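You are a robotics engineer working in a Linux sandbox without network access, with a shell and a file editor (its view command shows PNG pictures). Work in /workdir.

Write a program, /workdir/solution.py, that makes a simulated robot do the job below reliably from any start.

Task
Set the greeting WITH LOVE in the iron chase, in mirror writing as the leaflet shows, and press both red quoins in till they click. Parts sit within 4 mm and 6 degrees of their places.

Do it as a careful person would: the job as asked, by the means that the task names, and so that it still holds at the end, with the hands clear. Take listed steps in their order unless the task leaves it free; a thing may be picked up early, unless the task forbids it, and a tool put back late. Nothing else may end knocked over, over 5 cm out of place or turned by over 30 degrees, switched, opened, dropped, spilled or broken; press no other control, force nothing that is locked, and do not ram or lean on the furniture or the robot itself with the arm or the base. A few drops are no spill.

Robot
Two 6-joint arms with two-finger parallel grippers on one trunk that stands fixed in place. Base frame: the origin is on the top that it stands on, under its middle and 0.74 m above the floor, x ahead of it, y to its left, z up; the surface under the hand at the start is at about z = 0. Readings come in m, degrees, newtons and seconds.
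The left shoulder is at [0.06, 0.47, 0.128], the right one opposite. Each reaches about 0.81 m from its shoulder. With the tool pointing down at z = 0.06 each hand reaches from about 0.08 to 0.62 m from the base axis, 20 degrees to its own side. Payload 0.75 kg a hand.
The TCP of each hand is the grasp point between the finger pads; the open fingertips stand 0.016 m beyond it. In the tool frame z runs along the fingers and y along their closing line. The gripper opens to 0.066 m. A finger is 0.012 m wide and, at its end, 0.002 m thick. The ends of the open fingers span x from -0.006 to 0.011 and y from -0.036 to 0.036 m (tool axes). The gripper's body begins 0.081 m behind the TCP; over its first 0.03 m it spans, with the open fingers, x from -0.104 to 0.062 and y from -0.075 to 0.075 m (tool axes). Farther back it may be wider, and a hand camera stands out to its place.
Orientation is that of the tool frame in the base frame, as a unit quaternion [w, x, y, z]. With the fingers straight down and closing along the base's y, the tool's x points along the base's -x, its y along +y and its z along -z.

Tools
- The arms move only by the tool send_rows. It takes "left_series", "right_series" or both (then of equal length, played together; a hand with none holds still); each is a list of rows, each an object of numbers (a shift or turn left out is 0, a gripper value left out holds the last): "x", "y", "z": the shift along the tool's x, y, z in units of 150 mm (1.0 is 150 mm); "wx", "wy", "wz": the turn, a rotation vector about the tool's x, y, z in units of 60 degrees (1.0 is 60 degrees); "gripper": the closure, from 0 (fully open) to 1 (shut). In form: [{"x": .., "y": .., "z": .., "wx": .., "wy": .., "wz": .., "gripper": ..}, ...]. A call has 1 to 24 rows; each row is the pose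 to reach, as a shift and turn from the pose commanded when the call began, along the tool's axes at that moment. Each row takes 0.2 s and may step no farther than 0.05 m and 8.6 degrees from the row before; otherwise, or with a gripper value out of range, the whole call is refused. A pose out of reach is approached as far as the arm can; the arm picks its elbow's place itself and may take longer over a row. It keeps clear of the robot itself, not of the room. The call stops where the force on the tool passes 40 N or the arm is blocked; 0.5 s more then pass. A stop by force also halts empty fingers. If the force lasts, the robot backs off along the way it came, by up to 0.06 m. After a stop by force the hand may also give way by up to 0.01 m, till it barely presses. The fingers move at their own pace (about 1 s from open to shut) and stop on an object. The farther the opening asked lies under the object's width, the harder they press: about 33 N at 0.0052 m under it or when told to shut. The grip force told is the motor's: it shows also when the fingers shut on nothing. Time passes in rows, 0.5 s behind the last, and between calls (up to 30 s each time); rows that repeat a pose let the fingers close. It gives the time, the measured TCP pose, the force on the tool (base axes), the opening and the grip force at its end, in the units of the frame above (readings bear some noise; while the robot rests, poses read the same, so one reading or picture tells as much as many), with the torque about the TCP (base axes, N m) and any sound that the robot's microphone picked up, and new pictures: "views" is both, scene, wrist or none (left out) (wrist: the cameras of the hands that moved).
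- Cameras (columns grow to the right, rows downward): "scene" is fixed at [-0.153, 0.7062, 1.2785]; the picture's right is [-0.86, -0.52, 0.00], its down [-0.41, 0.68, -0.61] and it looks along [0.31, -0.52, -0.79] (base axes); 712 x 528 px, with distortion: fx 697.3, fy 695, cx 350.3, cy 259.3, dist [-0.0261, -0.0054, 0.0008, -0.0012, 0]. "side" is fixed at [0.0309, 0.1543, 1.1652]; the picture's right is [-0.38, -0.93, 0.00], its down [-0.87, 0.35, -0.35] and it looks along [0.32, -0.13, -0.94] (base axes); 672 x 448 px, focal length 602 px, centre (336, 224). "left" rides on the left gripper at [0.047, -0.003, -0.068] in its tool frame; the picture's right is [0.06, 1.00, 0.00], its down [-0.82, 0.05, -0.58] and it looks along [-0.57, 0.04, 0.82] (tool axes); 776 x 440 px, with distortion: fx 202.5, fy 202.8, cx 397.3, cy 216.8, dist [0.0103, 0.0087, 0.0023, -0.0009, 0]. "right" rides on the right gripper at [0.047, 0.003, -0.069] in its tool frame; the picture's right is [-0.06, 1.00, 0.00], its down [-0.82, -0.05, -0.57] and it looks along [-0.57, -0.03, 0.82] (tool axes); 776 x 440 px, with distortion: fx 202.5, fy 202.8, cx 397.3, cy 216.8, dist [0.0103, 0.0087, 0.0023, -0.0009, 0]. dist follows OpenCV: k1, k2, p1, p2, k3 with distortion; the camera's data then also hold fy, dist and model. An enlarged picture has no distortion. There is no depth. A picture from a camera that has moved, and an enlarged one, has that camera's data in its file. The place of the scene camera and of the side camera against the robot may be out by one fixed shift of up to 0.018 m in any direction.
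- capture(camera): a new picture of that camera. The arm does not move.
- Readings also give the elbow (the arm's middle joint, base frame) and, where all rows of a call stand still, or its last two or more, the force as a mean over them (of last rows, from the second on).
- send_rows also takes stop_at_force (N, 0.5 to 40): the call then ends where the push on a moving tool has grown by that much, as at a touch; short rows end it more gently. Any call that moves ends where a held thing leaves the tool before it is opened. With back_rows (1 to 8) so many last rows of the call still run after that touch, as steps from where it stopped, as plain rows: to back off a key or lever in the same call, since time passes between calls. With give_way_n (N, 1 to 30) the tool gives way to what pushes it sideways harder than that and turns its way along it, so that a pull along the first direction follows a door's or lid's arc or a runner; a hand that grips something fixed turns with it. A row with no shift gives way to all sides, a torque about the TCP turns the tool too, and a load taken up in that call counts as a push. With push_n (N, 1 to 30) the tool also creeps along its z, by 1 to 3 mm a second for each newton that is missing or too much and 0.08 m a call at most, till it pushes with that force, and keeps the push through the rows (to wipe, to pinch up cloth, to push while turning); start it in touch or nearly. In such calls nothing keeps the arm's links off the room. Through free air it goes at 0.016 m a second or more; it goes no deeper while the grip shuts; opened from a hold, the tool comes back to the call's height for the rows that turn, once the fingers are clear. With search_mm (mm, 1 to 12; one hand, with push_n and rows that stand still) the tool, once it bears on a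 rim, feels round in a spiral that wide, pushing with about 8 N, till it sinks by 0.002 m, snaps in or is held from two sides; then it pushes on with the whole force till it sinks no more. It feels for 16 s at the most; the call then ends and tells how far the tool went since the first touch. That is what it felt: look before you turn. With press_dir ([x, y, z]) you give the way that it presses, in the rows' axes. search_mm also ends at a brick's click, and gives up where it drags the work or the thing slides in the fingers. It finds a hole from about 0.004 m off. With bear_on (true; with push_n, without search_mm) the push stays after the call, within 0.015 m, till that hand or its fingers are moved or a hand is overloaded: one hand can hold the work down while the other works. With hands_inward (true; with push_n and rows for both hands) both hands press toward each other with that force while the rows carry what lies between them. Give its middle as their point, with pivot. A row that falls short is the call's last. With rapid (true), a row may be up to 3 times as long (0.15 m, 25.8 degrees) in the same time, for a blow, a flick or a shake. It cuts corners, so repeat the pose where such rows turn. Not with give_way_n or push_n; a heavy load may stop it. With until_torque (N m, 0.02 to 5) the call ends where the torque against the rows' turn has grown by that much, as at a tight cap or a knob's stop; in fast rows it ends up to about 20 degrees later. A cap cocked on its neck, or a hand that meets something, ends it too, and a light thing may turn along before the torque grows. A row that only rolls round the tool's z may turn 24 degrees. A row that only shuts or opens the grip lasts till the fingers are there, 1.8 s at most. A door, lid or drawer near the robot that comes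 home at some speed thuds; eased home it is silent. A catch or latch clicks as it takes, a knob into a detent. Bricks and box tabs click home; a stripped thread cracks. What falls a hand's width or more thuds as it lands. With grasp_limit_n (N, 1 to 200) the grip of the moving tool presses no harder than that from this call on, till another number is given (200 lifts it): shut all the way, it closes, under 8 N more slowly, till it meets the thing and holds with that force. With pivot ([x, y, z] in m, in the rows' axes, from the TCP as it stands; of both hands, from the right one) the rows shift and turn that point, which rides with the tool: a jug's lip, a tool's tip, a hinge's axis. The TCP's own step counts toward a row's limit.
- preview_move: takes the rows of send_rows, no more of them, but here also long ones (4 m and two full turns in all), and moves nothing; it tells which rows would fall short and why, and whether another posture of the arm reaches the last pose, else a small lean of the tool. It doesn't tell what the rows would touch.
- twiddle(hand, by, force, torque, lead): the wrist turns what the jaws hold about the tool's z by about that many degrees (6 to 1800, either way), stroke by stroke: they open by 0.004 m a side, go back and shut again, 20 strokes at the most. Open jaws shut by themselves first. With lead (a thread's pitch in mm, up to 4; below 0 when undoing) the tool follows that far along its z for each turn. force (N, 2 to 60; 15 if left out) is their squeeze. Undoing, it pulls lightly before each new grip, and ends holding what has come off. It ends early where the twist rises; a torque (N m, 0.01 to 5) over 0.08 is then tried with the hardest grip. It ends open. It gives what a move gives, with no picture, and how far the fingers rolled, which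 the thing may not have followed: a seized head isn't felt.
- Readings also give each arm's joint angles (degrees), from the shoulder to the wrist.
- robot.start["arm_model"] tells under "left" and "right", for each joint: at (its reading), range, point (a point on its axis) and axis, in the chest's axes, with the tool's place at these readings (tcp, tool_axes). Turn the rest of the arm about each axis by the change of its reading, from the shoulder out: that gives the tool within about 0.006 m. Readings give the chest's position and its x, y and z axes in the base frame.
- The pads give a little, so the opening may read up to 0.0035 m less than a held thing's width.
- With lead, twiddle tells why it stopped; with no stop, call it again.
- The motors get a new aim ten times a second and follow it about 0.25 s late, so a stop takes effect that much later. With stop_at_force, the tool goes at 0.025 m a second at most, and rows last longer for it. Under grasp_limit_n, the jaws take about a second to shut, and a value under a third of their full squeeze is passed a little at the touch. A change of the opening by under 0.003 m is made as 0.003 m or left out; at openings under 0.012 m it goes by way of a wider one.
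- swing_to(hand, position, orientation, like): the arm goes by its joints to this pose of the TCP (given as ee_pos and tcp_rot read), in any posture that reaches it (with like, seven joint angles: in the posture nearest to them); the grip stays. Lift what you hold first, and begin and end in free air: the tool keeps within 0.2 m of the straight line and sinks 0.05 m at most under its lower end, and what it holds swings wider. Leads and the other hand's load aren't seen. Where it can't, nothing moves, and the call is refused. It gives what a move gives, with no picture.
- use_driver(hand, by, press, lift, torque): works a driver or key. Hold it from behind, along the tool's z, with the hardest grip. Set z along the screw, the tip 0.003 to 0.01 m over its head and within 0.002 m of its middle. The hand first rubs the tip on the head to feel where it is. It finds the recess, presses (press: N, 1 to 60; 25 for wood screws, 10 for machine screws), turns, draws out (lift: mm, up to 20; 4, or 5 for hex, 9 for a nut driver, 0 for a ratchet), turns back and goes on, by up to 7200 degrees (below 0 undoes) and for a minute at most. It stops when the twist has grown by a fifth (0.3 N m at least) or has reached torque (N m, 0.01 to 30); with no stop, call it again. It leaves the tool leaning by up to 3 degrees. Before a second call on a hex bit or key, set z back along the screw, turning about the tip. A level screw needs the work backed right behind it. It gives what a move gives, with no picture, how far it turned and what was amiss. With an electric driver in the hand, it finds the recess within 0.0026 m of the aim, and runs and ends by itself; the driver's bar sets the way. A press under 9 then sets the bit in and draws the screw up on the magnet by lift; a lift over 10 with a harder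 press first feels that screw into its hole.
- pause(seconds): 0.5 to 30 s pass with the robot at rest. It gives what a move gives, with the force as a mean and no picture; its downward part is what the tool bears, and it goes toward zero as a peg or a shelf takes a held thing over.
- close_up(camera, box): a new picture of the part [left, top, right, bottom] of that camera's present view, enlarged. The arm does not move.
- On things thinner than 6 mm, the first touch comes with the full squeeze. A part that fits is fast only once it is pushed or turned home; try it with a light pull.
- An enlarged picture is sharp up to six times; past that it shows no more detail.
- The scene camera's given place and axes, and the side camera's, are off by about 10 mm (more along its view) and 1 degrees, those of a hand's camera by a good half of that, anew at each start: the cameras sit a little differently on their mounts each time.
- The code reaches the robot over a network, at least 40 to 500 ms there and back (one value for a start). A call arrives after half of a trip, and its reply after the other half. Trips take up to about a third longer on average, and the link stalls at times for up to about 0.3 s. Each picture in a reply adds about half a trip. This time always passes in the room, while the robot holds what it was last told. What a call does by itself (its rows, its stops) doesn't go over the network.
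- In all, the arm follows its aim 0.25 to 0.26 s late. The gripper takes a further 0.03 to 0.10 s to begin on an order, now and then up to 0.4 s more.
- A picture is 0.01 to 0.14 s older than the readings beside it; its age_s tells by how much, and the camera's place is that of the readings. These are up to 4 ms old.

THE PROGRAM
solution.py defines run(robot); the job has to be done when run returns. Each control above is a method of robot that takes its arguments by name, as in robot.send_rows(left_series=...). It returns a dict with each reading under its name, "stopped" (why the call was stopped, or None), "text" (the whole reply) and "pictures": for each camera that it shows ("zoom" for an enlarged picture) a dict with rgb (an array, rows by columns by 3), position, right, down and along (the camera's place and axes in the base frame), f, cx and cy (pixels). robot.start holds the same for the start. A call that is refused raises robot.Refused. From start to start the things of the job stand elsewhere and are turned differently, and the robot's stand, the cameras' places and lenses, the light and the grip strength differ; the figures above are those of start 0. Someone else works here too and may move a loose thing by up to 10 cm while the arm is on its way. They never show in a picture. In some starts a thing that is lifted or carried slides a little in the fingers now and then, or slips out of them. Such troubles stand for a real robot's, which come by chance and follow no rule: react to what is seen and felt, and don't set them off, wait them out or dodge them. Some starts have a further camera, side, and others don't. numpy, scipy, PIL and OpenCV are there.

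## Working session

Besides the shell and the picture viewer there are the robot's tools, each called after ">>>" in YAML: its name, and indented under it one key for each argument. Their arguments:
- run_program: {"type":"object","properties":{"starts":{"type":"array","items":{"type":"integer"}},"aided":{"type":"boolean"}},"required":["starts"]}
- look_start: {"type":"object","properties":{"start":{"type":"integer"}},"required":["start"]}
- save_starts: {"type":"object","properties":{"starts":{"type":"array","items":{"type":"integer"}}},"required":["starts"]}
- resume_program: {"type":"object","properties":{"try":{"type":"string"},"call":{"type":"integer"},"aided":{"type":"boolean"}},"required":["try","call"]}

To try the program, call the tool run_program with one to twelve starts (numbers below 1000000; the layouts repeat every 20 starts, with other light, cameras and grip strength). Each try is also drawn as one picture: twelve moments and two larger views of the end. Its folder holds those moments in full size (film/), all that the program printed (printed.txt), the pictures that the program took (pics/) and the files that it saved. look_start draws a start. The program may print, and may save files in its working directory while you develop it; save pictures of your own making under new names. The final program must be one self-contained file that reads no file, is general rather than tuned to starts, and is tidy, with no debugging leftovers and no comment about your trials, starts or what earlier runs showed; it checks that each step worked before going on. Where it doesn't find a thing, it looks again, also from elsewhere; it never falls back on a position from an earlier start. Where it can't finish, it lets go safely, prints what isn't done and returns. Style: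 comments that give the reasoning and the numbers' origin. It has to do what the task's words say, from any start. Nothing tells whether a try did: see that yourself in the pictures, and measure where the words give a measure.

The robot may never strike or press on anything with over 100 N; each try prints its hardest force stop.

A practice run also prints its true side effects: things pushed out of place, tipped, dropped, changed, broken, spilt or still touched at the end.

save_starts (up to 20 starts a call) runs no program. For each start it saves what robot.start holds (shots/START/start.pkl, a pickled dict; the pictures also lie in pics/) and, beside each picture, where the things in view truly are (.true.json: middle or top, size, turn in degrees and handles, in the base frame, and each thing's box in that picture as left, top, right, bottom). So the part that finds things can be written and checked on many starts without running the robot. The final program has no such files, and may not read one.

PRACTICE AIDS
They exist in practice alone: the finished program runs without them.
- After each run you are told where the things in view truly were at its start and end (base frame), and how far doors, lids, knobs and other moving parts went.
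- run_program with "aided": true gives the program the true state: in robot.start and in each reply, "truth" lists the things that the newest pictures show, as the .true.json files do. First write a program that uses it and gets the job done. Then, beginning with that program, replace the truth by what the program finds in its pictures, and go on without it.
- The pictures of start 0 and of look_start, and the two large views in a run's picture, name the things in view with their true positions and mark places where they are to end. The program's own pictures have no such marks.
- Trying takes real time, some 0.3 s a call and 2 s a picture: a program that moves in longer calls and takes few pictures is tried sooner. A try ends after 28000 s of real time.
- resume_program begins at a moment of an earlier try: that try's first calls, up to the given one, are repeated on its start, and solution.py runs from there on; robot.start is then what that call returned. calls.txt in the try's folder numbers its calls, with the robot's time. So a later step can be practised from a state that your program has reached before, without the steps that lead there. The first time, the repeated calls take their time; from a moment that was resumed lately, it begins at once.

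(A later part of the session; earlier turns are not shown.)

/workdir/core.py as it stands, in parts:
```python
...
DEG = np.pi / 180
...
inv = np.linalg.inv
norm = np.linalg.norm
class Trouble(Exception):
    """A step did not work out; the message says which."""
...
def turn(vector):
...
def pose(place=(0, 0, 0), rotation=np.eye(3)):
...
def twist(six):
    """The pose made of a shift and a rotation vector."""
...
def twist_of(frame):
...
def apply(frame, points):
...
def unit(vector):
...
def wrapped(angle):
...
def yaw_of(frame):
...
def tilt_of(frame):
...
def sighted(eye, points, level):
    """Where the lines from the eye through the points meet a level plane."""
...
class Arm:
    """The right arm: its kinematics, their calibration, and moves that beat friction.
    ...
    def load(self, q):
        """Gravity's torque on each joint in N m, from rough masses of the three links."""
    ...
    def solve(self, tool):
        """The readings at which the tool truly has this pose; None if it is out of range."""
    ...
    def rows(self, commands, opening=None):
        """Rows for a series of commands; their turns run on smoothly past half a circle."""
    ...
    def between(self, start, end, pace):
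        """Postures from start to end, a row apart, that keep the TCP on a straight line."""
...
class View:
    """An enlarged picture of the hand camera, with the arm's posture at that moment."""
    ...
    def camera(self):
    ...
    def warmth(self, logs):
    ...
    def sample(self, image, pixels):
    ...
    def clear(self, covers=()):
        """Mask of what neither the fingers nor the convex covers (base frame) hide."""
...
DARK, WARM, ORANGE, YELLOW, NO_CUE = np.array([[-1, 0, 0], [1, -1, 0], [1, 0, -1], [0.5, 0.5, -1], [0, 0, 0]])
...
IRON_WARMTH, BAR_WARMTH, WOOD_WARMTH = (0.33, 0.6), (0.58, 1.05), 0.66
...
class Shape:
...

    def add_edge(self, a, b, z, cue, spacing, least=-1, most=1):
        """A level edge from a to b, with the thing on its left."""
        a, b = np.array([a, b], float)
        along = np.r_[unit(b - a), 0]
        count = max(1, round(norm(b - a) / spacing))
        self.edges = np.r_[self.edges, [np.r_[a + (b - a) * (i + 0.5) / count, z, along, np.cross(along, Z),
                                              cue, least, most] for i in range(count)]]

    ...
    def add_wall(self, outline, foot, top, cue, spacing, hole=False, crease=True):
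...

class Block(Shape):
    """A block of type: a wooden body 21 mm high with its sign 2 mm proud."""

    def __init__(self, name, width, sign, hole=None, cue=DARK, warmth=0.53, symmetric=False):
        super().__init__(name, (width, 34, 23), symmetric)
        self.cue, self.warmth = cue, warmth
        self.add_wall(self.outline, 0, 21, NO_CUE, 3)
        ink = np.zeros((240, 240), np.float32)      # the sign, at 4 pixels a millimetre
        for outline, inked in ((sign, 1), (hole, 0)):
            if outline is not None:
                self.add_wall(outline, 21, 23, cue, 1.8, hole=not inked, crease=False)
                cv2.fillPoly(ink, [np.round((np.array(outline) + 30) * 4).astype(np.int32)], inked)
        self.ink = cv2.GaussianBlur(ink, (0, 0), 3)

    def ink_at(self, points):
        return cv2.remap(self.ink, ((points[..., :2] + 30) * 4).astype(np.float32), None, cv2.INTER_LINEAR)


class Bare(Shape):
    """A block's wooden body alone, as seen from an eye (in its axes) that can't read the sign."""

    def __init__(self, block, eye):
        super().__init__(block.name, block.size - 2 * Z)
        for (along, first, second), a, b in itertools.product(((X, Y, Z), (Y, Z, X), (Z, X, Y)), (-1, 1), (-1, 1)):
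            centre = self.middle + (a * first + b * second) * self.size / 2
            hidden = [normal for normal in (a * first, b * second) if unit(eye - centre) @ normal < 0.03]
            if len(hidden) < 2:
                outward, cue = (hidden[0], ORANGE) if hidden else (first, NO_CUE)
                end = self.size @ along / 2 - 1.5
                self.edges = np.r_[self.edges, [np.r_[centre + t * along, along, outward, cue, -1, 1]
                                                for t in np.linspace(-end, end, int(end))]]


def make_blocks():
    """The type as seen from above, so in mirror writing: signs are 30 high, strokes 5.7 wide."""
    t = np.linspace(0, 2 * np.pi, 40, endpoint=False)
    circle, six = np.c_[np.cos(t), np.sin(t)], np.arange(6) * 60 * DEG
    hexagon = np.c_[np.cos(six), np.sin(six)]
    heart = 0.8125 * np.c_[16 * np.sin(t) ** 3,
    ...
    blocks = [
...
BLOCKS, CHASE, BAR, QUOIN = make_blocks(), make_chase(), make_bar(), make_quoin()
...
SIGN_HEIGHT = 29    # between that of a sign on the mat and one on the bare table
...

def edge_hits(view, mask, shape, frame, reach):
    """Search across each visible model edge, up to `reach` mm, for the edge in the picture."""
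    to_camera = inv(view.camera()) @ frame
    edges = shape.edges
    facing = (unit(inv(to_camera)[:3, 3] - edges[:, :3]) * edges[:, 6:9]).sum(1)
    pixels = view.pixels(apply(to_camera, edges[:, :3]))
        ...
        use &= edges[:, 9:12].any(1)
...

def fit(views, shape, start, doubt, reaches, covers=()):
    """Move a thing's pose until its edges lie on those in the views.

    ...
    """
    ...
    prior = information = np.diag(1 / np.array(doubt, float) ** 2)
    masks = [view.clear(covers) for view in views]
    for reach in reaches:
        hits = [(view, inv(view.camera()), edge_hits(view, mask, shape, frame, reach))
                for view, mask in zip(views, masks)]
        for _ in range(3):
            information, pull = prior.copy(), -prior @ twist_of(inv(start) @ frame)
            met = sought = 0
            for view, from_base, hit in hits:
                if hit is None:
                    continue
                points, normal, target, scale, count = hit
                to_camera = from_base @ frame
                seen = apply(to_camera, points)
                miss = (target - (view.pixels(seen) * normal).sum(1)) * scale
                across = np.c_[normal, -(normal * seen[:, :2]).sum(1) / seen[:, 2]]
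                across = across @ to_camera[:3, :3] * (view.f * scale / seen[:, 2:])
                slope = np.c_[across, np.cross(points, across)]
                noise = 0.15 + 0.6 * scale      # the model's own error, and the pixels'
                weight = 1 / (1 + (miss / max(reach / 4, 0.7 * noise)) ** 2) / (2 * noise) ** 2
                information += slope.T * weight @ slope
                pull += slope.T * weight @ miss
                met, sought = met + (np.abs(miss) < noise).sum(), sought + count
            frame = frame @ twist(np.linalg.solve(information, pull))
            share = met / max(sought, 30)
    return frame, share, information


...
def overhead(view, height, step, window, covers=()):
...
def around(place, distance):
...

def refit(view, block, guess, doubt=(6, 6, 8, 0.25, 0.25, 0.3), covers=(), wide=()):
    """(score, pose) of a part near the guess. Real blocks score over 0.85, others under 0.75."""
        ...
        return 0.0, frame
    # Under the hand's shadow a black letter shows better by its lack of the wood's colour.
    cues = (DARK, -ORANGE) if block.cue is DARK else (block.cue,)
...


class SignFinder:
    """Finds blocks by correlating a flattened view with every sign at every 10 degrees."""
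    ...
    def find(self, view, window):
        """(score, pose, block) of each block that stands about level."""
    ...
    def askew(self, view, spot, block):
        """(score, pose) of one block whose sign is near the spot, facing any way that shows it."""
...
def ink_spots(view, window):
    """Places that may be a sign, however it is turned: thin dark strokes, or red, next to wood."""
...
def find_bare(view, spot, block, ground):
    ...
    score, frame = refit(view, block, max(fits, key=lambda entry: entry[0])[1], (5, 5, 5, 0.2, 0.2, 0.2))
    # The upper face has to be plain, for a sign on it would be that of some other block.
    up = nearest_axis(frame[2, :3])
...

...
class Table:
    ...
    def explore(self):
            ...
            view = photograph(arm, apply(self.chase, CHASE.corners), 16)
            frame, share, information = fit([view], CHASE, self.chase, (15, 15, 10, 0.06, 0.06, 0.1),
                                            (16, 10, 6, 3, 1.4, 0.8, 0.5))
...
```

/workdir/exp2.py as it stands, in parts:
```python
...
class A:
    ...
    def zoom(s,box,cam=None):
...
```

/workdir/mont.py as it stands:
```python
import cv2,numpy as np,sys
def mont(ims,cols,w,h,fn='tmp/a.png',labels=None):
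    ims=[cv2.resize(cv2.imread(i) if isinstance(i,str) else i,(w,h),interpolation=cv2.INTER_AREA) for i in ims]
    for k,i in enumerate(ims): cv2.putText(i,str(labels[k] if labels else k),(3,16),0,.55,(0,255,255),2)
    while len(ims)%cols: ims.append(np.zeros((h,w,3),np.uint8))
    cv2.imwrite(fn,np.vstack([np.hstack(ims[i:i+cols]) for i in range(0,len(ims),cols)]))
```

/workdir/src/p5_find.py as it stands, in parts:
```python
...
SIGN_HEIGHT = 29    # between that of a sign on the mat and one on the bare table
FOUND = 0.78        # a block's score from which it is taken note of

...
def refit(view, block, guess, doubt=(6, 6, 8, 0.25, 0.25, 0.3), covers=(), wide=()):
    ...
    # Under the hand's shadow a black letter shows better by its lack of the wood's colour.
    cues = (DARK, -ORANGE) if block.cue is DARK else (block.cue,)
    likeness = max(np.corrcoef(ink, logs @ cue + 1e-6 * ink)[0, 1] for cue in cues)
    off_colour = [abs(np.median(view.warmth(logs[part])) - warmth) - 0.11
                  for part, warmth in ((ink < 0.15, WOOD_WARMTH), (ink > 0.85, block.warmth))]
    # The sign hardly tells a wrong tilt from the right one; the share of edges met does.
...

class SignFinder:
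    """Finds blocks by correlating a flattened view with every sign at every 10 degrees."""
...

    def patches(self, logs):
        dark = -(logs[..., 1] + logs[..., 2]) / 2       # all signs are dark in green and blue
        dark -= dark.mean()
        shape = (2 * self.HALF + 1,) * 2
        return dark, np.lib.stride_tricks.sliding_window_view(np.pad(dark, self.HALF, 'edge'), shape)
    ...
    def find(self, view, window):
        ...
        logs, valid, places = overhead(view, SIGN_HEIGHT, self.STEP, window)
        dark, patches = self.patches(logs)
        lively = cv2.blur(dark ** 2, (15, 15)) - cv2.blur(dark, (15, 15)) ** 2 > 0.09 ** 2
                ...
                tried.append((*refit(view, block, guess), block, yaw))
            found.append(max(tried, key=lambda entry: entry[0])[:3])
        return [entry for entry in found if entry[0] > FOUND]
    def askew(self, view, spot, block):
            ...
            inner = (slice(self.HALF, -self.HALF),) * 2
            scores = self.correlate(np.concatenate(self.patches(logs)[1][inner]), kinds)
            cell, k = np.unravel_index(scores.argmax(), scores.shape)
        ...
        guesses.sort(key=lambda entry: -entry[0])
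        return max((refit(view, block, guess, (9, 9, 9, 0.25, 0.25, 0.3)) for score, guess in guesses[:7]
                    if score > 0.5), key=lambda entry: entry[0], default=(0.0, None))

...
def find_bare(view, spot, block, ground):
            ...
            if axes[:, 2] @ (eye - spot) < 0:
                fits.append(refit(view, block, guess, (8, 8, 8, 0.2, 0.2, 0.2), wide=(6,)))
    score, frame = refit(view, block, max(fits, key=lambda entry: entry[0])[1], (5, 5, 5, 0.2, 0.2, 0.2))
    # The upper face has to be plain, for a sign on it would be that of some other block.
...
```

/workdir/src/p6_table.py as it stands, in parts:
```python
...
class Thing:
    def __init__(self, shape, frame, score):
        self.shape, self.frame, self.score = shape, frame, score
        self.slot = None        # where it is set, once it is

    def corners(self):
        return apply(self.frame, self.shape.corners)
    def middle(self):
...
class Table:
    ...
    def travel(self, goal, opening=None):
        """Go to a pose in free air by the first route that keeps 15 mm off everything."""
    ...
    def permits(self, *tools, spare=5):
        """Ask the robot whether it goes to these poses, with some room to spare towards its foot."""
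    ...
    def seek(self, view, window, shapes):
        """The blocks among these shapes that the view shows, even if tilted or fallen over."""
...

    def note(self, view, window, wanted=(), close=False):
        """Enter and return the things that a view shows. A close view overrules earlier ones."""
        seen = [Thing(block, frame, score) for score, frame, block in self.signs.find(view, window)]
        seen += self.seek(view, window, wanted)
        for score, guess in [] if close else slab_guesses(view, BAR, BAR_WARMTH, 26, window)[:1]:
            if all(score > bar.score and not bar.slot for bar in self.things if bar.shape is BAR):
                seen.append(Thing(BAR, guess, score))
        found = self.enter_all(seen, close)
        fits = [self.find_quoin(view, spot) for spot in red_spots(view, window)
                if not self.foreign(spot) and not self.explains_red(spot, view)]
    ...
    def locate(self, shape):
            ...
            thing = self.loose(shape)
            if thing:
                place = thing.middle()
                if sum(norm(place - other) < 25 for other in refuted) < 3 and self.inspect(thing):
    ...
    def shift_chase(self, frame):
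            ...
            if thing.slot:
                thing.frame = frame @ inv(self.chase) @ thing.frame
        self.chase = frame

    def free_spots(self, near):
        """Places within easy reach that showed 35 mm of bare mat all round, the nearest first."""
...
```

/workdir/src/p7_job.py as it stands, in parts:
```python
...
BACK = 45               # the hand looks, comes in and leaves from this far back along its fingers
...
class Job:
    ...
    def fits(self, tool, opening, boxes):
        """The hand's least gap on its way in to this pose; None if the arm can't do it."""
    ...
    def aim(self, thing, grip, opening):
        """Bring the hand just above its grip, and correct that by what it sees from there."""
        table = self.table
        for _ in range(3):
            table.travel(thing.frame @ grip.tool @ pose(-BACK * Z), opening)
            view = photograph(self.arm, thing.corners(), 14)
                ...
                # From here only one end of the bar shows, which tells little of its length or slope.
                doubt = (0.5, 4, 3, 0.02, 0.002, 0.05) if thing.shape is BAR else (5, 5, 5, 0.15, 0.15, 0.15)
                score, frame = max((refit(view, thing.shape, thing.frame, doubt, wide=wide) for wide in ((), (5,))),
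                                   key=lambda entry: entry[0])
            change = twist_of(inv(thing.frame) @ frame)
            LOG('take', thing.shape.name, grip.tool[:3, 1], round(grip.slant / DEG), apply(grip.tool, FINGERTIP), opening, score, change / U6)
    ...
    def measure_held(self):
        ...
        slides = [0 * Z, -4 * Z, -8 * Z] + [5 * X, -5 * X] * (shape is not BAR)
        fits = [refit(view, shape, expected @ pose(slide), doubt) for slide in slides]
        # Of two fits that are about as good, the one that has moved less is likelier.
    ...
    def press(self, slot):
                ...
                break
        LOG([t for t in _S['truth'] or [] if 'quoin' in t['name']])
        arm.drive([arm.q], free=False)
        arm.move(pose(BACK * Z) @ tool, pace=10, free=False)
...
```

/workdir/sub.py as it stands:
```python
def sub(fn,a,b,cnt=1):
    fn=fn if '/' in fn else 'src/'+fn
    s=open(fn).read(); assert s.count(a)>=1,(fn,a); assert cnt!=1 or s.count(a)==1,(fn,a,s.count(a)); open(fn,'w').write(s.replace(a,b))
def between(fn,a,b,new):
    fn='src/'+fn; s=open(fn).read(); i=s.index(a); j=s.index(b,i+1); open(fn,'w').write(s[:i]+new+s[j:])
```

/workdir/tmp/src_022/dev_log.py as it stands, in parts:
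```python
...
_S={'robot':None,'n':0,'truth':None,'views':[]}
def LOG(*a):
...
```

View /workdir/tmp/a.png

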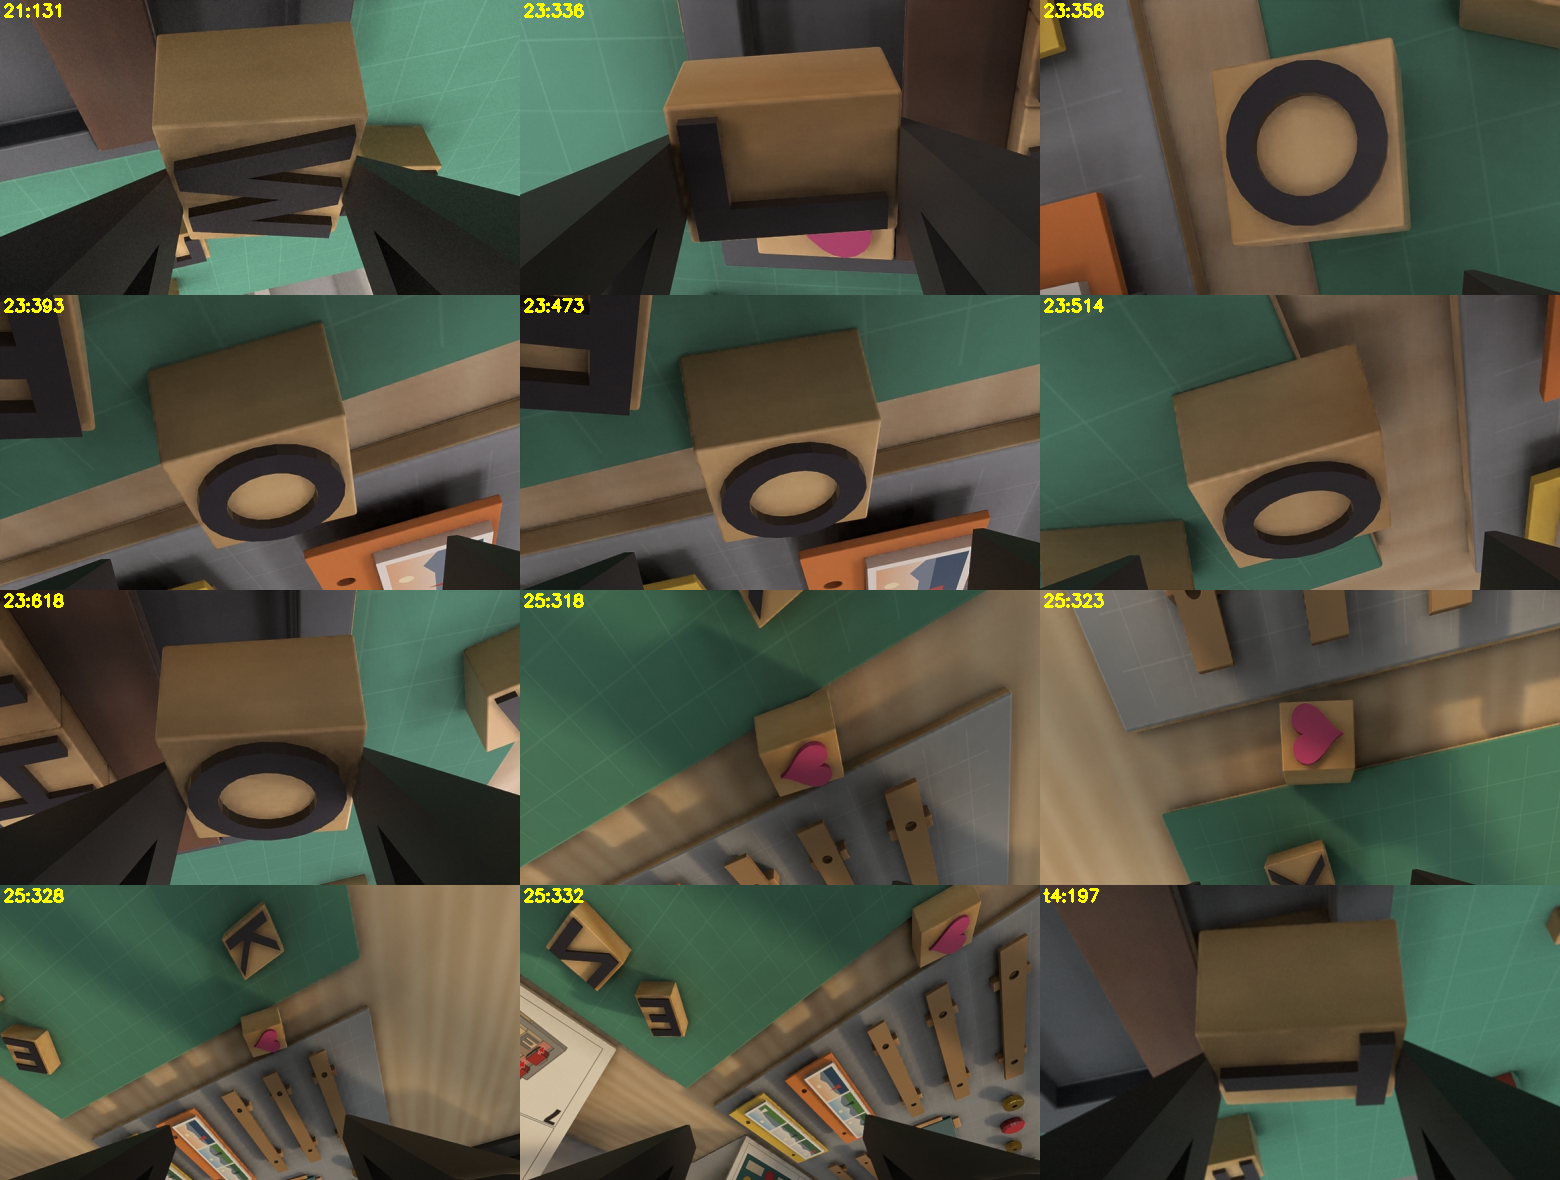

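```bash
cd /workdir && cp core.py core_old.py && python - <<'EOF'
from sub import *
between('p4_shapes.py','class Bare(Shape)','def make_blocks','')
between('p4_shapes.py','class Block(Shape)','def make_blocks','''class Block(Shape):
    """A block of type: a wooden body 21 mm high with its sign 2 mm proud."""

    def __init__(self, name, width, sign, hole=None, cue=DARK, warmth=0.53, symmetric=False):
        super().__init__(name, (width, 34, 23), symmetric)
        self.cue, self.warmth = cue, warmth
        ink = np.zeros((240, 240), np.float32)      # the sign, at 4 pixels a millimetre
        for outline, inked in ((sign, 1), (hole, 0)):
            if outline is not None:
                self.add_wall(outline, 21, 23, cue, 1.8, hole=not inked, crease=False)
                cv2.fillPoly(ink, [np.round((np.array(outline) + 30) * 4).astype(np.int32)], inked)
        self.ink = cv2.GaussianBlur(ink, (0, 0), 3)

    def ink_at(self, points):
        return cv2.remap(self.ink, ((points[..., :2] + 30) * 4).astype(np.float32), None, cv2.INTER_LINEAR)

    def readable(self, eye):
        return unit(eye - 22 * Z)[2] > 0.25

    def edges_from(self, eye):
        """A block may lie any way up, so its body's outline and creases depend on the eye."""
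        size, edges = self.size - 2 * Z, [self.edges] * int(self.readable(eye))
        for (along, first, second), a, b in itertools.product(((X, Y, Z), (Y, Z, X), (Z, X, Y)), (-1, 1), (-1, 1)):
            centre = (a * first + b * second + Z) * size / 2
            hidden = [normal for normal in (a * first, b * second) if unit(eye - centre) @ normal < 0.03]
            if len(hidden) < 2:
                outward, cue = (hidden[0], ORANGE) if hidden else (first, NO_CUE)
                end = size @ along / 2 - 1.5
                edges.append(np.r_[centre, along, outward, cue, -1, 1]
                             + np.linspace(-end, end, int(end))[:, None] * np.pad(along, (0, 11)))
        return np.concatenate(edges)


''')
sub('p4_shapes.py','''    def add_edge(self, a, b, z''','''    def edges_from(self, eye):
        return self.edges

    def add_edge(self, a, b, z''')
sub('p5_find.py','def edge_hits(view, mask, shape, frame, reach):','def edge_hits(view, mask, edges, frame, reach):')
sub('p5_find.py','''    edges = shape.edges
''','')
sub('p5_find.py','''    masks = [view.clear(covers) for view in views]
    for reach in reaches:
        hits = [(view, inv(view.camera()), edge_hits(view, mask, shape, frame, reach))
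                for view, mask in zip(views, masks)]
        for _ in range(3):
            information, pull = prior.copy(), -prior @ twist_of(inv(start) @ frame)
            met = sought = 0
            for view, from_base, hit in hits:
                if hit is None:
                    continue
                points, normal, target, scale, count = hit
                to_camera = from_base @ frame
                seen = apply(to_camera, points)
                miss = (target - (view.pixels(seen) * normal).sum(1)) * scale
                across = np.c_[normal, -(normal * seen[:, :2]).sum(1) / seen[:, 2]]
                across = across @ to_camera[:3, :3] * (view.f * scale / seen[:, 2:])
                slope = np.c_[across, np.cross(points, across)]
                noise = 0.15 + 0.6 * scale      # the model's own error, and the pixels'
                weight = 1 / (1 + (miss / max(reach / 4, 0.7 * noise)) ** 2) / (2 * noise) ** 2
                information += slope.T * weight @ slope
                pull += slope.T * weight @ miss
                met, sought = met + (np.abs(miss) < noise).sum(), sought + count
            frame = frame @ twist(np.linalg.solve(information, pull))
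            share = met / max(sought, 30)
    return frame, share, information
''','''    mask, from_base = view.clear(covers), inv(view.camera())
    for reach in reaches:
        hits = edge_hits(view, mask, shape.edges_from(inv(from_base @ frame)[:3, 3]), from_base @ frame, reach)
        if hits is None:
            continue
        points, normal, target, scale, sought = hits
        noise = 0.15 + 0.6 * scale      # the model's own error, and the pixels'
        for _ in range(3):
            to_camera = from_base @ frame
            seen = apply(to_camera, points)
            miss = (target - (view.pixels(seen) * normal).sum(1)) * scale
            across = np.c_[normal, -(normal * seen[:, :2]).sum(1) / seen[:, 2]]
            across = across @ to_camera[:3, :3] * (view.f * scale / seen[:, 2:])
            slope = np.c_[across, np.cross(points, across)]
            weight = 1 / (1 + (miss / max(reach / 4, 0.7 * noise)) ** 2) / (2 * noise) ** 2
            information = prior + slope.T * weight @ slope
            pull = slope.T * weight @ miss - prior @ twist_of(inv(start) @ frame)
            frame = frame @ twist(np.linalg.solve(information, pull))
        share = (np.abs(miss) < noise).sum() / max(sought, 30)
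    return frame, share, information
''')
sub('p5_find.py','def edge_hits(view, mask, edges, frame, reach):','def edge_hits(view, mask, edges, to_camera, reach):')
sub('p5_find.py','''    to_camera = inv(view.camera()) @ frame
    facing''','''    facing''')
sub('p5_find.py','def fit(views, shape','def fit(view, shape')
sub('p5_find.py','lie on those in the views.','lie on those in the view.')
sub('p6_table.py','fit([view], CHASE','fit(view, CHASE',3)
between('p5_find.py','def refit(','    # Under the hand','''def refit(view, shape, guess, doubt=(6, 6, 8, 0.25, 0.25, 0.3), covers=(), wide=()):
    """(score, pose) of a part near the guess. Real blocks score over 0.85, others under 0.75."""
    frame, share, _ = fit(view, shape, guess, doubt, (*wide, 3, 2, 1.6, 1, 0.6), covers)
    eye = apply(inv(frame), view.camera()[:3, 3])
    if not isinstance(shape, Block) or not shape.readable(eye):
        return share, frame
    block = shape
    face = np.stack(np.meshgrid(np.arange(block.low[0] + 1, block.high[0] - 0.9, 0.7),
                                np.arange(-16, 16.1, 0.7), 21.0), -1)[:, :, 0]
    pixels = view.pixels(apply(inv(view.camera()) @ frame, face))
    shown = view.sample(view.clear(), pixels) > 0
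    ink = np.max([block.ink_at(sighted(eye, face, level)) for level in (21, 22, 23)], 0)[shown]
    logs = np.log(view.sample(view.rgb, pixels)[shown] + 4.0)
    if shown.mean() < 0.7 or ink.max() < 0.9 or ink.min() > 0.1:
        return 0.0, frame
''')
sub('p5_find.py','''    # The upper face has to be plain''','''    # The upper face has to be plain''')
EOF
./build.sh; cat > t18.py <<'EOF'
import sys,re,importlib,pickle,glob,json,time
import numpy as np,cv2
M=importlib.import_module(sys.argv[1]); globals().update(vars(M))
np.set_printoptions(suppress=True,precision=1,linewidth=170)
class R: pass
def nm(n): return {'heart':'heart block','hexagon':'hexagon block'}.get(n,'letter %s block'%n.lower())
sf=SignFinder(); rows=[]; rng=np.random.default_rng(0); t0=time.time()
for d in sorted(glob.glob('runs/02[034]_*')):
    D=pickle.load(open(d+'/data.pkl','rb')); r=R(); r.start=D['start']; arm=Arm(r); arm.errors=D['errors']; arm.mat_tint=D['tint']
    s=int(d.split('start')[-1]); T={}
    for f in glob.glob(f'shots/{s%20}/pics/*.true.json'):
        for th in json.load(open(f))['things']: T[th['name']]=th
    C=pose(np.array(T['iron chase']['centre'])*1000-8*Z,turn(T['iron chase']['yaw']*DEG*Z)); G=D['chase']@inv(C)
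    fs=sorted(glob.glob(d+'/pics/*zoom.png'),key=lambda f:int(f.split('/')[-1].split('_')[0]))
    VV={v[0]:(v,fn) for v,fn in zip(D['views'],fs)}
    def view(n):
        (n,q,o,f,c),fn=VV[max(k for k in VV if k<=n)]; arm.q,arm.opening=q,o
        return View(arm,dict(rgb=cv2.imread(fn)[:,:,::-1].copy(),f=f,cx=c[0],cy=c[1]))
    moved=set()
    for l in open(d+'/log.txt'):
        m=re.match(r'\[(\d+)\] (inspect|take|gripped) (\S+)',l)
        if not m: continue
        if m[2]=='gripped': moved.add(last); continue
        last=name=m[3]
        if name not in BLOCKS or name in moved or nm(name) not in T: continue
        th=T[nm(name)]; b=BLOCKS[name]; v=view(int(m[1])); mid=apply(G,np.array(th['centre'])*1000); yaw=th['yaw']*DEG+yaw_of(G)
        if m[2]=='inspect':
            c=[(sc,f) for sc,f,bb in sf.find(v,around(mid,60)) if bb is b]
            c+=[x for x in (sf.askew(v,sp,b) for sp in ink_spots(v,around(mid,60))) if x[0]>0.83]
            sc,f=max(c,key=lambda e:e[0],default=(0,None))
        else:
            if th['tilt']>3: continue
            g=pose(mid,turn(yaw*Z))@twist(rng.normal(size=6)*(1.5,1.5,2,.07,.07,.05))@pose(-b.middle)
            sc,f=max((refit(v,b,g,(5,5,5,.15,.15,.15),wide=w) for w in ((),(5,))),key=lambda e:e[0])
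        if f is None: rows.append((m[2],d[5:],m[1],name,0,np.zeros(3),0,0,th['tilt'])); continue
        dy=wrapped(yaw_of(f)-yaw)/DEG
        if b.symmetric: dy=(dy+90)%180-90
        rows.append((m[2],d[5:],m[1],name,sc,apply(f,b.middle)-mid,dy,tilt_of(f)/DEG-th['tilt'],th['tilt']))
for k in ('inspect','take'):
    a=[r for r in rows if r[0]==k]; g=[r for r in a if r[4]>0.5]
    print(k,len(a),'score pct',np.percentile([r[4] for r in g],(2,10,50)).round(2).tolist(),'rms pos',np.sqrt(np.mean([r[5]**2 for r in g],0)),'yaw',np.std([r[6] for r in g]).round(2),'tilt',np.sqrt(np.mean([r[7]**2 for r in g])).round(2))
    for r in a:
        if r[4]<0.85 or abs(r[6])>3 or abs(r[7])>4: print('  ',r[1:4],round(r[4],2),r[5],round(r[6]),round(r[7]),r[8])
print(time.time()-t0)
EOF
(python t18.py core_old > tmp/o1.txt &  python t18.py core > tmp/o2.txt; wait); cat tmp/o1.txt tmp/o2.txt
```

```text
inspect 133 score pct [0.89, 0.93, 0.97] rms pos [1.1 1.  1.3] yaw 19.44 tilt 4.0
   ('020_start7', '143', 'I') 0.95 [-0.8  0.4 -1.3] 0 5 0
   ('023_start4', '250', 'H') 0.96 [-0.8 -0.1 -3.3] -1 -7 20
   ('023_start4', '274', 'H') 0.96 [-1.1 -0.1 -3.6] -1 -7 20
   ('023_start4', '329', 'H') 0.97 [-0.9 -0.1 -2.2] -1 -6 20
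   ('023_start4', '455', 'L') 0.98 [-0.9  0.2 -0.6] 0 4 0
   ('023_start7', '154', 'I') 0 [0. 0. 0.] 0 0 0
   ('023_start7', '163', 'I') 0 [0. 0. 0.] 0 0 0
   ('024_start23', '351', 'O') 0.93 [-1.7  2.5 -0.6] -87 13 0
   ('024_start23', '365', 'O') 0.94 [-1.4  2.8 -1.2] 89 12 0
   ('024_start23', '439', 'O') 0.93 [-0.7  3.3 -1.9] 86 13 0
   ('024_start23', '481', 'O') 0.94 [-0.8  3.4 -2.1] 84 12 0
   ('024_start23', '522', 'O') 0.94 [-1.3  2.7 -1. ] -89 13 0
   ('024_start23', '601', 'O') 0.93 [-1.7  2.   0.9] -83 11 0
   ('024_start25', '108', 'W') 0.97 [-1.5  1.3  1.1] 0 4 0
   ('024_start25', '281', 'heart') 0 [0. 0. 0.] 0 0 22
   ('024_start25', '286', 'heart') 0 [0. 0. 0.] 0 0 22
   ('024_start25', '300', 'heart') 0 [0. 0. 0.] 0 0 22
   ('024_start25', '318', 'heart') 0 [0. 0. 0.] 0 0 22
   ('024_start25', '323', 'heart') 0 [0. 0. 0.] 0 0 22
   ('024_start25', '426', 'heart') 0 [0. 0. 0.] 0 0 22
   ('024_start25', '431', 'heart') 0 [0. 0. 0.] 0 0 22
   ('024_start25', '591', 'E') 0.85 [ 0.4 -1.1 -1.3] 0 0 0
   ('024_start26', '289', 'heart') 0.98 [-2.3 -1.4  2.1] 0 6 0
   ('024_start26', '303', 'heart') 0 [0. 0. 0.] 0 0 0
   ('024_start26', '308', 'heart') 0 [0. 0. 0.] 0 0 0
   ('024_start26', '317', 'heart') 0 [0. 0. 0.] 0 0 0
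   ('024_start28', '286', 'heart') 0.98 [3.2 0.5 0.8] 0 15 0
   ('024_start28', '322', 'L') 0.98 [0.5 1.5 0.7] 0 4 0
   ('024_start28', '404', 'V') 0 [0. 0. 0.] 0 0 0
   ('024_start28', '416', 'V') 0 [0. 0. 0.] 0 0 0
   ('024_start30', '142', 'I') 0.98 [-1.3  1.4 -0.1] 0 8 0
   ('024_start30', '565', 'T') 0.97 [ 0.8  1.7 -2.1] 0 4 0
take 115 score pct [0.76, 0.87, 0.94] rms pos [0.6 0.7 1.1] yaw 0.68 tilt 1.12
   ('020_start0', '429', 'L') 0.93 [ 0.1 -0.9  0.7] 1 4 0
   ('020_start0', '461', 'O') 0.91 [-0.4  0.   1.4] 4 1 0
   ('020_start7', '378', 'V') 0.48 [ 3.2 -1.7 -1.7] 7 20 0
   ('023_start7', '146', 'I') -0.7 [ 0.4  6.2 -8. ] 2 34 0
   ('023_start7', '167', 'I') 0.0 [ 0.3  1.6 -0.6] -2 8 0
   ('024_start21', '112', 'W') 0.76 [-0.3  1.  -1.3] 0 1 0
   ('024_start23', '393', 'O') 0.77 [-0.8  0.2  0.6] 1 0 0
   ('024_start23', '473', 'O') 0.74 [-0.8  0.9  0.1] -1 0 0
   ('024_start23', '514', 'O') 0.75 [-0.2 -0.5  0.4] 0 0 0
   ('024_start23', '555', 'O') 0.78 [-1.2  0.2  0.7] 1 0 0
   ('024_start25', '511', 'O') 0.89 [0.8 1.7 0.5] 3 2 0
   ('024_start25', '623', 'E') 0.83 [ 0.3 -0.6 -0.4] 0 0 0
   ('024_start26', '294', 'heart') -0.64 [ 2.4 -1.4  2.8] 0 5 0
   ('024_start26', '321', 'heart') 0.0 [ 0.3  0.9 -5.1] 6 4 0
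   ('024_start28', '396', 'V') -1.01 [-2.5 -1.   0. ] 0 8 0
   ('024_start28', '421', 'V') 0.0 [-0.4  0.6  2.7] -1 5 0
   ('024_start28', '481', 'E') 0.82 [1.2 0.6 0.3] 0 0 0
   ('024_start30', '488', 'T') 0.84 [0.2 0.4 0.5] 0 1 0
   ('024_start30', '614', 'T') 0.84 [0.1 0.6 0.6] 0 1 0
342.7817552089691
inspect 133 score pct [0.93, 0.95, 0.98] rms pos [0.7 0.7 1.2] yaw 0.36 tilt 1.87
   ('020_start7', '143', 'I') 0.96 [ 0.4  2.1 -2. ] -1 10 0
   ('023_start7', '142', 'I') 0.95 [ 0.4  1.4 -0.2] -1 5 0
   ('023_start7', '154', 'I') 0 [0. 0. 0.] 0 0 0
   ('023_start7', '163', 'I') 0 [0. 0. 0.] 0 0 0
   ('023_start7', '341', 'L') 0.96 [-0.4  0.9  0.7] 0 4 0
   ('024_start21', '409', 'L') 0.98 [-0.2  0.5  1.2] 1 6 0
   ('024_start25', '281', 'heart') 0 [0. 0. 0.] 0 0 22
   ('024_start25', '286', 'heart') 0 [0. 0. 0.] 0 0 22
   ('024_start25', '300', 'heart') 0 [0. 0. 0.] 0 0 22
   ('024_start25', '318', 'heart') 0 [0. 0. 0.] 0 0 22
   ('024_start25', '323', 'heart') 0 [0. 0. 0.] 0 0 22
   ('024_start25', '426', 'heart') 0 [0. 0. 0.] 0 0 22
   ('024_start25', '431', 'heart') 0 [0. 0. 0.] 0 0 22
   ('024_start26', '303', 'heart') 0 [0. 0. 0.] 0 0 0
   ('024_start26', '308', 'heart') 0 [0. 0. 0.] 0 0 0
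   ('024_start26', '317', 'heart') 0 [0. 0. 0.] 0 0 0
   ('024_start28', '404', 'V') 0 [0. 0. 0.] 0 0 0
   ('024_start28', '416', 'V') 0 [0. 0. 0.] 0 0 0
   ('024_start30', '142', 'I') 0.98 [0.1 1.5 0. ] 0 7 0
take 115 score pct [0.89, 0.92, 0.95] rms pos [0.7 0.8 1.1] yaw 0.34 tilt 1.73
   ('020_start7', '242', 'hexagon') 0.81 [-0.4  0.2  0.3] 0 0 0
   ('023_start7', '146', 'I') -0.75 [ -0.7   7.5 -13.4] 0 28 0
   ('023_start7', '167', 'I') 0.0 [ 0.3  1.6 -0.6] -2 8 0
   ('024_start21', '242', 'H') 0.76 [-0.8 -2.8 -1.2] 1 16 0
   ('024_start26', '294', 'heart') -0.77 [ 3.7 -2.3  2.2] -1 8 0
   ('024_start26', '321', 'heart') 0.0 [-0.2  0.8 -5.1] 0 4 0
   ('024_start28', '396', 'V') -0.98 [-3.9 -2.4  4.6] -2 11 0
   ('024_start28', '421', 'V') 0.0 [-0.4  0.6  2.7] -1 5 0
344.8671524524689
```

```bash
cd /workdir && cat > t19.py <<'EOF'
from off import *
arm,V,D=load('runs/024_start25'); sf=SignFinder()
for n in (281,286,318,323):
    v=V[n]; mid=np.array([301,77,15.]); w=around(mid,60)
    logs,valid,places=overhead(v,SIGN_HEIGHT,1.6,w); warm=v.warmth(logs)
    sp=ink_spots(v,w); print(n,sp,np.percentile(warm,(50,90,97,99)))
    strokes = cv2.morphologyEx(logs[..., 0], cv2.MORPH_BLACKHAT, np.ones((9, 9), np.uint8)) > 0.3
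    ink = cv2.GaussianBlur(np.float32((strokes & (warm > 0.35) | (warm > 0.9)) & valid), (0, 0), 5)
    wood = cv2.blur(np.float32((np.abs(warm - WOOD_WARMTH) < 0.13) & ~strokes), (19, 19))
    c=np.unravel_index(ink.argmax(),ink.shape); print('  ',ink.max(),wood[c],places[c])
    for s in sp+[places[c]]:
        sc,f=sf.askew(v,s,BLOCKS['heart']); print('   ',sc,None if f is None else (apply(f,(0,0,11.5)),tilt_of(f)/DEG))
EOF
python t19.py
```

```text
281 [array([298.6,  79.4,  29. ]), array([348.2, 122.6,  29. ]), array([268.2, 135.4,  29. ]), array([271.4, 113. ,  29. ]), array([311.4, 135.4,  29. ])] [0.49 0.69 0.78 1.41]
   0.5907116 0.4238227 [298.6  79.4  29. ]
    0.5571395224389296 (array([296.09,  77.77,  16.71]), np.float64(15.398772896826522))
    0.016542554385975128 (array([342.76, 125.85,  17.58]), np.float64(34.760992602365164))
    0.5855855855855856 (array([264.96, 133.64,  12.22]), np.float64(80.93088912637054))
    -0.5835532259364686 (array([273.8, 111.2,  14.8]), np.float64(25.15232054206613))
    0.0 (array([303.42, 155.2 ,  31.98]), np.float64(35.31590534500914))
    0.5571395224389296 (array([296.09,  77.77,  16.71]), np.float64(15.398772896826522))
286 [array([300.2,  81. ,  29. ]), array([274.6, 135.4,  29. ]), array([289.,  17.,  29.]), array([266.6,  17. ,  29. ])] [0.47 0.69 0.79 1.4 ]
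   0.6541831 0.4570637 [300.2  81.   29. ]
    0.49397115740654796 (array([300.03,  92.91,  22.33]), np.float64(62.26323774529072))
    0.0 (array([277.9 , 150.86,  34.58]), np.float64(89.25746169966803))
    0.44285714285714284 (array([292.09,   2.99,  14.16]), np.float64(73.22596642470288))
    0.0 (array([259.87,   6.79,  28.93]), np.float64(94.29319207152808))
    0.49397115740654796 (array([300.03,  92.91,  22.33]), np.float64(62.26323774529072))
318 [array([298.6,  79.4,  29. ]), array([271.4, 135.4,  29. ]), array([269.8, 109.8,  29. ]), array([316.2, 135.4,  29. ]), array([349.8, 122.6,  29. ])] [0.49 0.69 0.78 1.4 ]
   0.59154856 0.42105263 [298.6  79.4  29. ]
    0.5226533448424038 (array([296.68,  79.68,  13.92]), np.float64(17.985416643815643))
    -0.6829049993342654 (array([278.36, 121.64,  12.3 ]), np.float64(11.691594718147016))
    -0.5031308679780089 (array([282.64, 106.52,  25.95]), np.float64(38.892454721441695))
    -0.10884976052476791 (array([301.02, 138.53,  27.08]), np.float64(84.28269614449803))
    0.43 (array([341.82, 121.49,  20.29]), np.float64(45.72894255731838))
    0.5226533448424038 (array([296.68,  79.68,  13.92]), np.float64(17.985416643815643))
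323 [array([300.2,  81. ,  29. ]), array([287.4,  17. ,  29. ]), array([274.6, 129. ,  29. ])] [0.47 0.69 0.79 1.39]
   0.64047915 0.46260387 [300.2  81.   29. ]
    0.5462948701976756 (array([300.2 ,  93.33,  22.15]), np.float64(63.68642988889034))
    0.5 (array([293.04,   3.48,  16.71]), np.float64(75.0224915913105))
    0.4235294117647059 (array([284.01, 121.05,  16.31]), np.float64(73.62662850697504))
    0.5462948701976756 (array([300.2 ,  93.33,  22.15]), np.float64(63.68642988889034))
```

```bash
cd /workdir && cat > t20.py <<'EOF'
from off import *
sf=SignFinder()
for d in sorted(glob.glob('runs/02[04]_*')):
    arm,V,D=load(d); v=V[max(V)] if 'start7' not in d and 'start4' not in d else None
    if v is None: continue
    out=[]
    for sc,f,b in sf.find(v,around(D['chase'][:3,3],120)):
        if b.name in ('heart','hexagon','O'):
            face=np.stack(np.meshgrid(np.arange(b.low[0]+1,b.high[0]-.9,.7),np.arange(-16,16.1,.7),22.),-1)[:,:,0]
            lg=np.log(v.sample(v.rgb,v.pixels(apply(inv(v.camera())@f,face)))+4.); ink=b.ink_at(face)
            out.append((b.name,np.round(np.median(lg[ink>.9],0)-np.median(lg[ink<.1],0),2).tolist()))
    print(d[5:],sorted(out))
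EOF
python t20.py
```

```text
020_start0 [('O', [-1.03, -0.9, -0.52]), ('hexagon', [0.06, -0.23, -0.36])]
024_start21 [('O', [-1.01, -0.87, -0.51]), ('hexagon', [0.08, -0.2, -0.37])]
024_start23 [('O', [-1.0, -0.86, -0.49]), ('hexagon', [0.06, -0.23, -0.41])]
024_start25 [('O', [-1.24, -1.1, -0.63]), ('hexagon', [0.1, -0.21, -0.4])]
024_start26 [('O', [-0.89, -0.75, -0.41]), ('hexagon', [0.1, -0.21, -0.44])]
024_start28 [('O', [-1.01, -0.85, -0.5]), ('hexagon', [0.11, -0.21, -0.4])]
024_start30 [('O', [-0.98, -0.84, -0.51]), ('hexagon', [0.07, -0.2, -0.35])]
```

```bash
cd /workdir && python - <<'EOF'
from sub import *
between('p5_find.py','def refit(','    # Under the hand','''def refit(view, shape, guess, doubt=(6, 6, 8, 0.25, 0.25, 0.3), covers=(), wide=(), known=False):
    """(score, pose) of a part near the guess. Real blocks score over 0.85, others under 0.75.

    A block whose sign does not show scores by its edges alone, if it is known to be that block.
    """
    frame, share, _ = fit(view, shape, guess, doubt, (*wide, 3, 2, 1.6, 1, 0.6), covers)
    eye = apply(inv(frame), view.camera()[:3, 3])
    if not isinstance(shape, Block):
        return share, frame
    if not shape.readable(eye):
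        return share * known, frame
    face = np.stack(np.meshgrid(np.arange(shape.low[0] + 1, shape.high[0] - 0.9, 0.7),
                                np.arange(-16, 16.1, 0.7), 21.0), -1)[:, :, 0]
    pixels = view.pixels(apply(inv(view.camera()) @ frame, face))
    shown = view.sample(view.clear(), pixels) > 0
    ink = np.max([shape.ink_at(sighted(eye, face, level)) for level in (21, 22, 23)], 0)[shown]
    logs = np.log(view.sample(view.rgb, pixels)[shown] + 4.0)
    if shown.mean() < 0.7 or ink.max() < 0.9 or ink.min() > 0.1:
        return 0.0, frame
''')
sub('p5_find.py','''    cues = (DARK, -ORANGE) if block.cue is DARK else (block.cue,)''','''    cues = (DARK, -ORANGE) if shape.cue is DARK else (shape.cue,)''')
sub('p5_find.py','(ink > 0.85, block.warmth)','(ink > 0.85, shape.warmth)')
sub('p5_find.py','''class SignFinder:''','''def settle(view, shape, guess, doubt, known=False):
    """The best of several refits. One view may suit a wrong tilt nearly as well, so tilts are tried."""
    top = pose(shape.size * Z)
    tilts = (0 * X, 8 * X, -8 * X, 8 * Y, -8 * Y) if isinstance(shape, Block) else [0 * X]
    return best_of(refit(view, shape, guess @ top @ pose(rotation=turn(tilt * DEG)) @ inv(top), doubt, (), wide, known)
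                   for tilt in tilts for wide in ((), (5,)))


def best_of(fits):
    return max(fits, key=lambda entry: entry[0], default=(0.0, None))


class SignFinder:''')
sub('p5_find.py','''    def patches(self, logs):
        dark = -(logs[..., 1] + logs[..., 2]) / 2       # all signs are dark in green and blue
        dark -= dark.mean()
''','''    def patches(self, logs, cue):
        dark = logs @ np.float32(cue)
        dark -= dark.mean()
''')
sub('p5_find.py','''dark, patches = self.patches(logs)''','''dark, patches = self.patches(logs, (0, -0.5, -0.5))     # all signs are dark in green and blue''')
sub('p5_find.py','''self.patches(logs)[1][inner]''','''self.patches(logs, block.cue)[1][inner]''')
sub('p5_find.py','''            found.append(max(tried, key=lambda entry: entry[0])[:3])''','''            found.append(best_of(tried)[:3])''')
sub('p5_find.py','''        return max((refit(view, block, guess, (9, 9, 9, 0.25, 0.25, 0.3)) for score, guess in guesses[:7]
                    if score > 0.5), key=lambda entry: entry[0], default=(0.0, None))''','''        return best_of(refit(view, block, guess, (9, 9, 9, 0.25, 0.25, 0.3))
                       for score, guess in guesses[:7] if score > 0.5)''')
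sub('p5_find.py','(8, 8, 8, 0.2, 0.2, 0.2), wide=(6,))','(8, 8, 8, 0.2, 0.2, 0.2), wide=(6,), known=True)')
sub('p5_find.py','''    score, frame = refit(view, block, max(fits, key=lambda entry: entry[0])[1], (5, 5, 5, 0.2, 0.2, 0.2))''','''    score, frame = settle(view, block, best_of(fits)[1], NEARLY_KNOWN, known=True)''')
sub('p5_find.py','''FOUND = 0.78 ''','''NEARLY_KNOWN = (5, 5, 5, 0.15, 0.15, 0.15)      # how far a pose from an earlier view may be out
FOUND = 0.78 ''')
between('p6_table.py','    def note(self','        for score, guess in [] if close','''    def note(self, view, window, wanted=(), close=False):
        """Enter and return the things that a view shows. A close view overrules earlier ones."""
        seen = [Thing(block, frame, score) for score, frame, block in self.signs.find(view, window)]
        seen += self.seek(view, window, wanted)
        for old in [thing for thing in seen + self.things if close and thing.shape in wanted]:
            if isinstance(old.shape, Block) and not old.slot:
                score, frame = settle(view, old.shape, old.frame, NEARLY_KNOWN)
                seen += [Thing(old.shape, frame, score)] * int(score > FOUND + 0.05)
''')
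between('p7_job.py','                doubt = (0.5, 4, 3',"            change = twist_of",'''                doubt = (0.5, 4, 3, 0.02, 0.002, 0.05) if thing.shape is BAR else NEARLY_KNOWN
                score, frame = settle(view, thing.shape, thing.frame, doubt, known=True)
''')
sub('p7_job.py','fits = [refit(view, shape, expected @ pose(slide), doubt) for slide in slides]','fits = [refit(view, shape, expected @ pose(slide), doubt, known=True) for slide in slides]')
# fresh
sub('p6_table.py','''        self.slot = None        # where it is set, once it is
''','''        self.slot = None        # where it is set, once it is
        self.fresh = False      # whether the hand has just measured it from right above
''')
sub('p6_table.py','''            if thing:
                place = thing.middle()''','''            if thing and thing.fresh:
                return thing
            if thing:
                place = thing.middle()''')
sub('p7_job.py','''        table = self.table
        for _ in range(3):
            table.travel(thing.frame''','''        table, thing.fresh = self.table, False
        for _ in range(3):
            table.travel(thing.frame''')
sub('p7_job.py','''            thing.frame = frame
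            if norm(change[:3]) < 4 and norm(change[3:]) < 5 * DEG:
                return frame @ grip.tool
''','''            thing.frame, goal = frame, frame @ grip.tool
            if self.fits(goal, opening, []) is None or not table.permits(goal, spare=1):
                thing.fresh = True
                raise Trouble('that grip is out of reach')
            if norm(change[:3]) < 4 and norm(change[3:]) < 5 * DEG:
                return goal
''')
sub('p7_job.py','''            if self.fits(goal, opening, []) is None or not table.permits(goal, spare=1):''','''            if not table.permits(goal @ pose(-BACK * Z), goal, spare=1):''')
EOF
./build.sh dev_a; python t19.py | grep -A2 "^[0-9]"; cat >> t19.py <<'EOF'
EOF
sed -i 's/sc,f=max((refit(v,b,g,(5,5,5,.15,.15,.15),wide=w) for w in ((),(5,))),key=lambda e:e\[0\])/sc,f=settle(v,b,g,NEARLY_KNOWN,True)/; s/^            sc,f=max(c,key=lambda e:e\[0\],default=(0,None))/            sc,f=best_of(c+[settle(v,b,f,NEARLY_KNOWN) for _,f in c])/; s#runs/02\[034\]_\*#runs/024_*#' t18.py; time python t18.py core
```

```text
281 [array([298.6,  79.4,  29. ]), array([348.2, 122.6,  29. ]), array([268.2, 135.4,  29. ]), array([271.4, 113. ,  29. ]), array([311.4, 135.4,  29. ])] [0.49 0.69 0.78 1.41]
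   0.5907116 0.4238227 [298.6  79.4  29. ]
    0.9618159518964426 (array([300.71,  77.22,  16.59]), np.float64(21.11020934573417))
--
286 [array([300.2,  81. ,  29. ]), array([274.6, 135.4,  29. ]), array([289.,  17.,  29.]), array([266.6,  17. ,  29. ])] [0.47 0.69 0.79 1.4 ]
   0.6541831 0.4570637 [300.2  81.   29. ]
    0.9671446282013402 (array([301.2 ,  76.77,  16.52]), np.float64(22.13639129674185))
--
318 [array([298.6,  79.4,  29. ]), array([271.4, 135.4,  29. ]), array([269.8, 109.8,  29. ]), array([316.2, 135.4,  29. ]), array([349.8, 122.6,  29. ])] [0.49 0.69 0.78 1.4 ]
   0.59154856 0.42105263 [298.6  79.4  29. ]
    0.9693540545713468 (array([300.97,  77.13,  16.43]), np.float64(21.11508424391326))
--
323 [array([300.2,  81. ,  29. ]), array([287.4,  17. ,  29. ]), array([274.6, 129. ,  29. ])] [0.47 0.69 0.79 1.39]
   0.64047915 0.46260387 [300.2  81.   29. ]
    0.9680289684429761 (array([300.94,  76.7 ,  15.83]), np.float64(22.15901571158369))
inspect 86 score pct [0.95, 0.95, 0.98] rms pos [4.1 8.  0.9] yaw 0.38 tilt 1.7
   ('024_start21', '409', 'L') 0.98 [-0.2  0.5  1.2] 1 6 0
   ('024_start26', '308', 'heart') 0 [0. 0. 0.] 0 0 0
   ('024_start26', '317', 'heart') 0 [0. 0. 0.] 0 0 0
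   ('024_start28', '404', 'V') 0 [0. 0. 0.] 0 0 0
   ('024_start28', '416', 'V') 0 [0. 0. 0.] 0 0 0
   ('024_start30', '142', 'I') 0.98 [-0.4  1.2 -0.5] 0 4 0
take 73 score pct [0.9, 0.92, 0.96] rms pos [0.7 0.8 0.7] yaw 0.35 tilt 0.89
   ('024_start26', '294', 'heart') -0.66 [-0.7 -3.8 -1.5] 1 9 0
   ('024_start26', '321', 'heart') 0.0 [ 0.6  0.5 -1.1] -6 12 0
   ('024_start28', '396', 'V') -0.98 [-3.1 -1.   0.7] 1 10 0
   ('024_start28', '421', 'V') 0.0 [ 2.2 -1.1  2.1] -1 3 0
92.33033323287964
real	1m32.942s
user	2m39.151s
sys	0m0.577s
```

```bash
cd /workdir && python - <<'EOF'
from sub import *
sub('p6_table.py','''            if thing and thing.fresh:
                return thing
''','''            if thing and thing.fresh:
                thing.fresh = False
                return thing
''')
sub('p7_job.py','''        table, thing.fresh = self.table, False
''','''        table = self.table
''')
sub('p7_job.py',"        LOG([t for t in _S['truth'] or [] if 'quoin' in t['name']])\n","")
EOF
./build.sh dev_a
```

```text
(no output)
```

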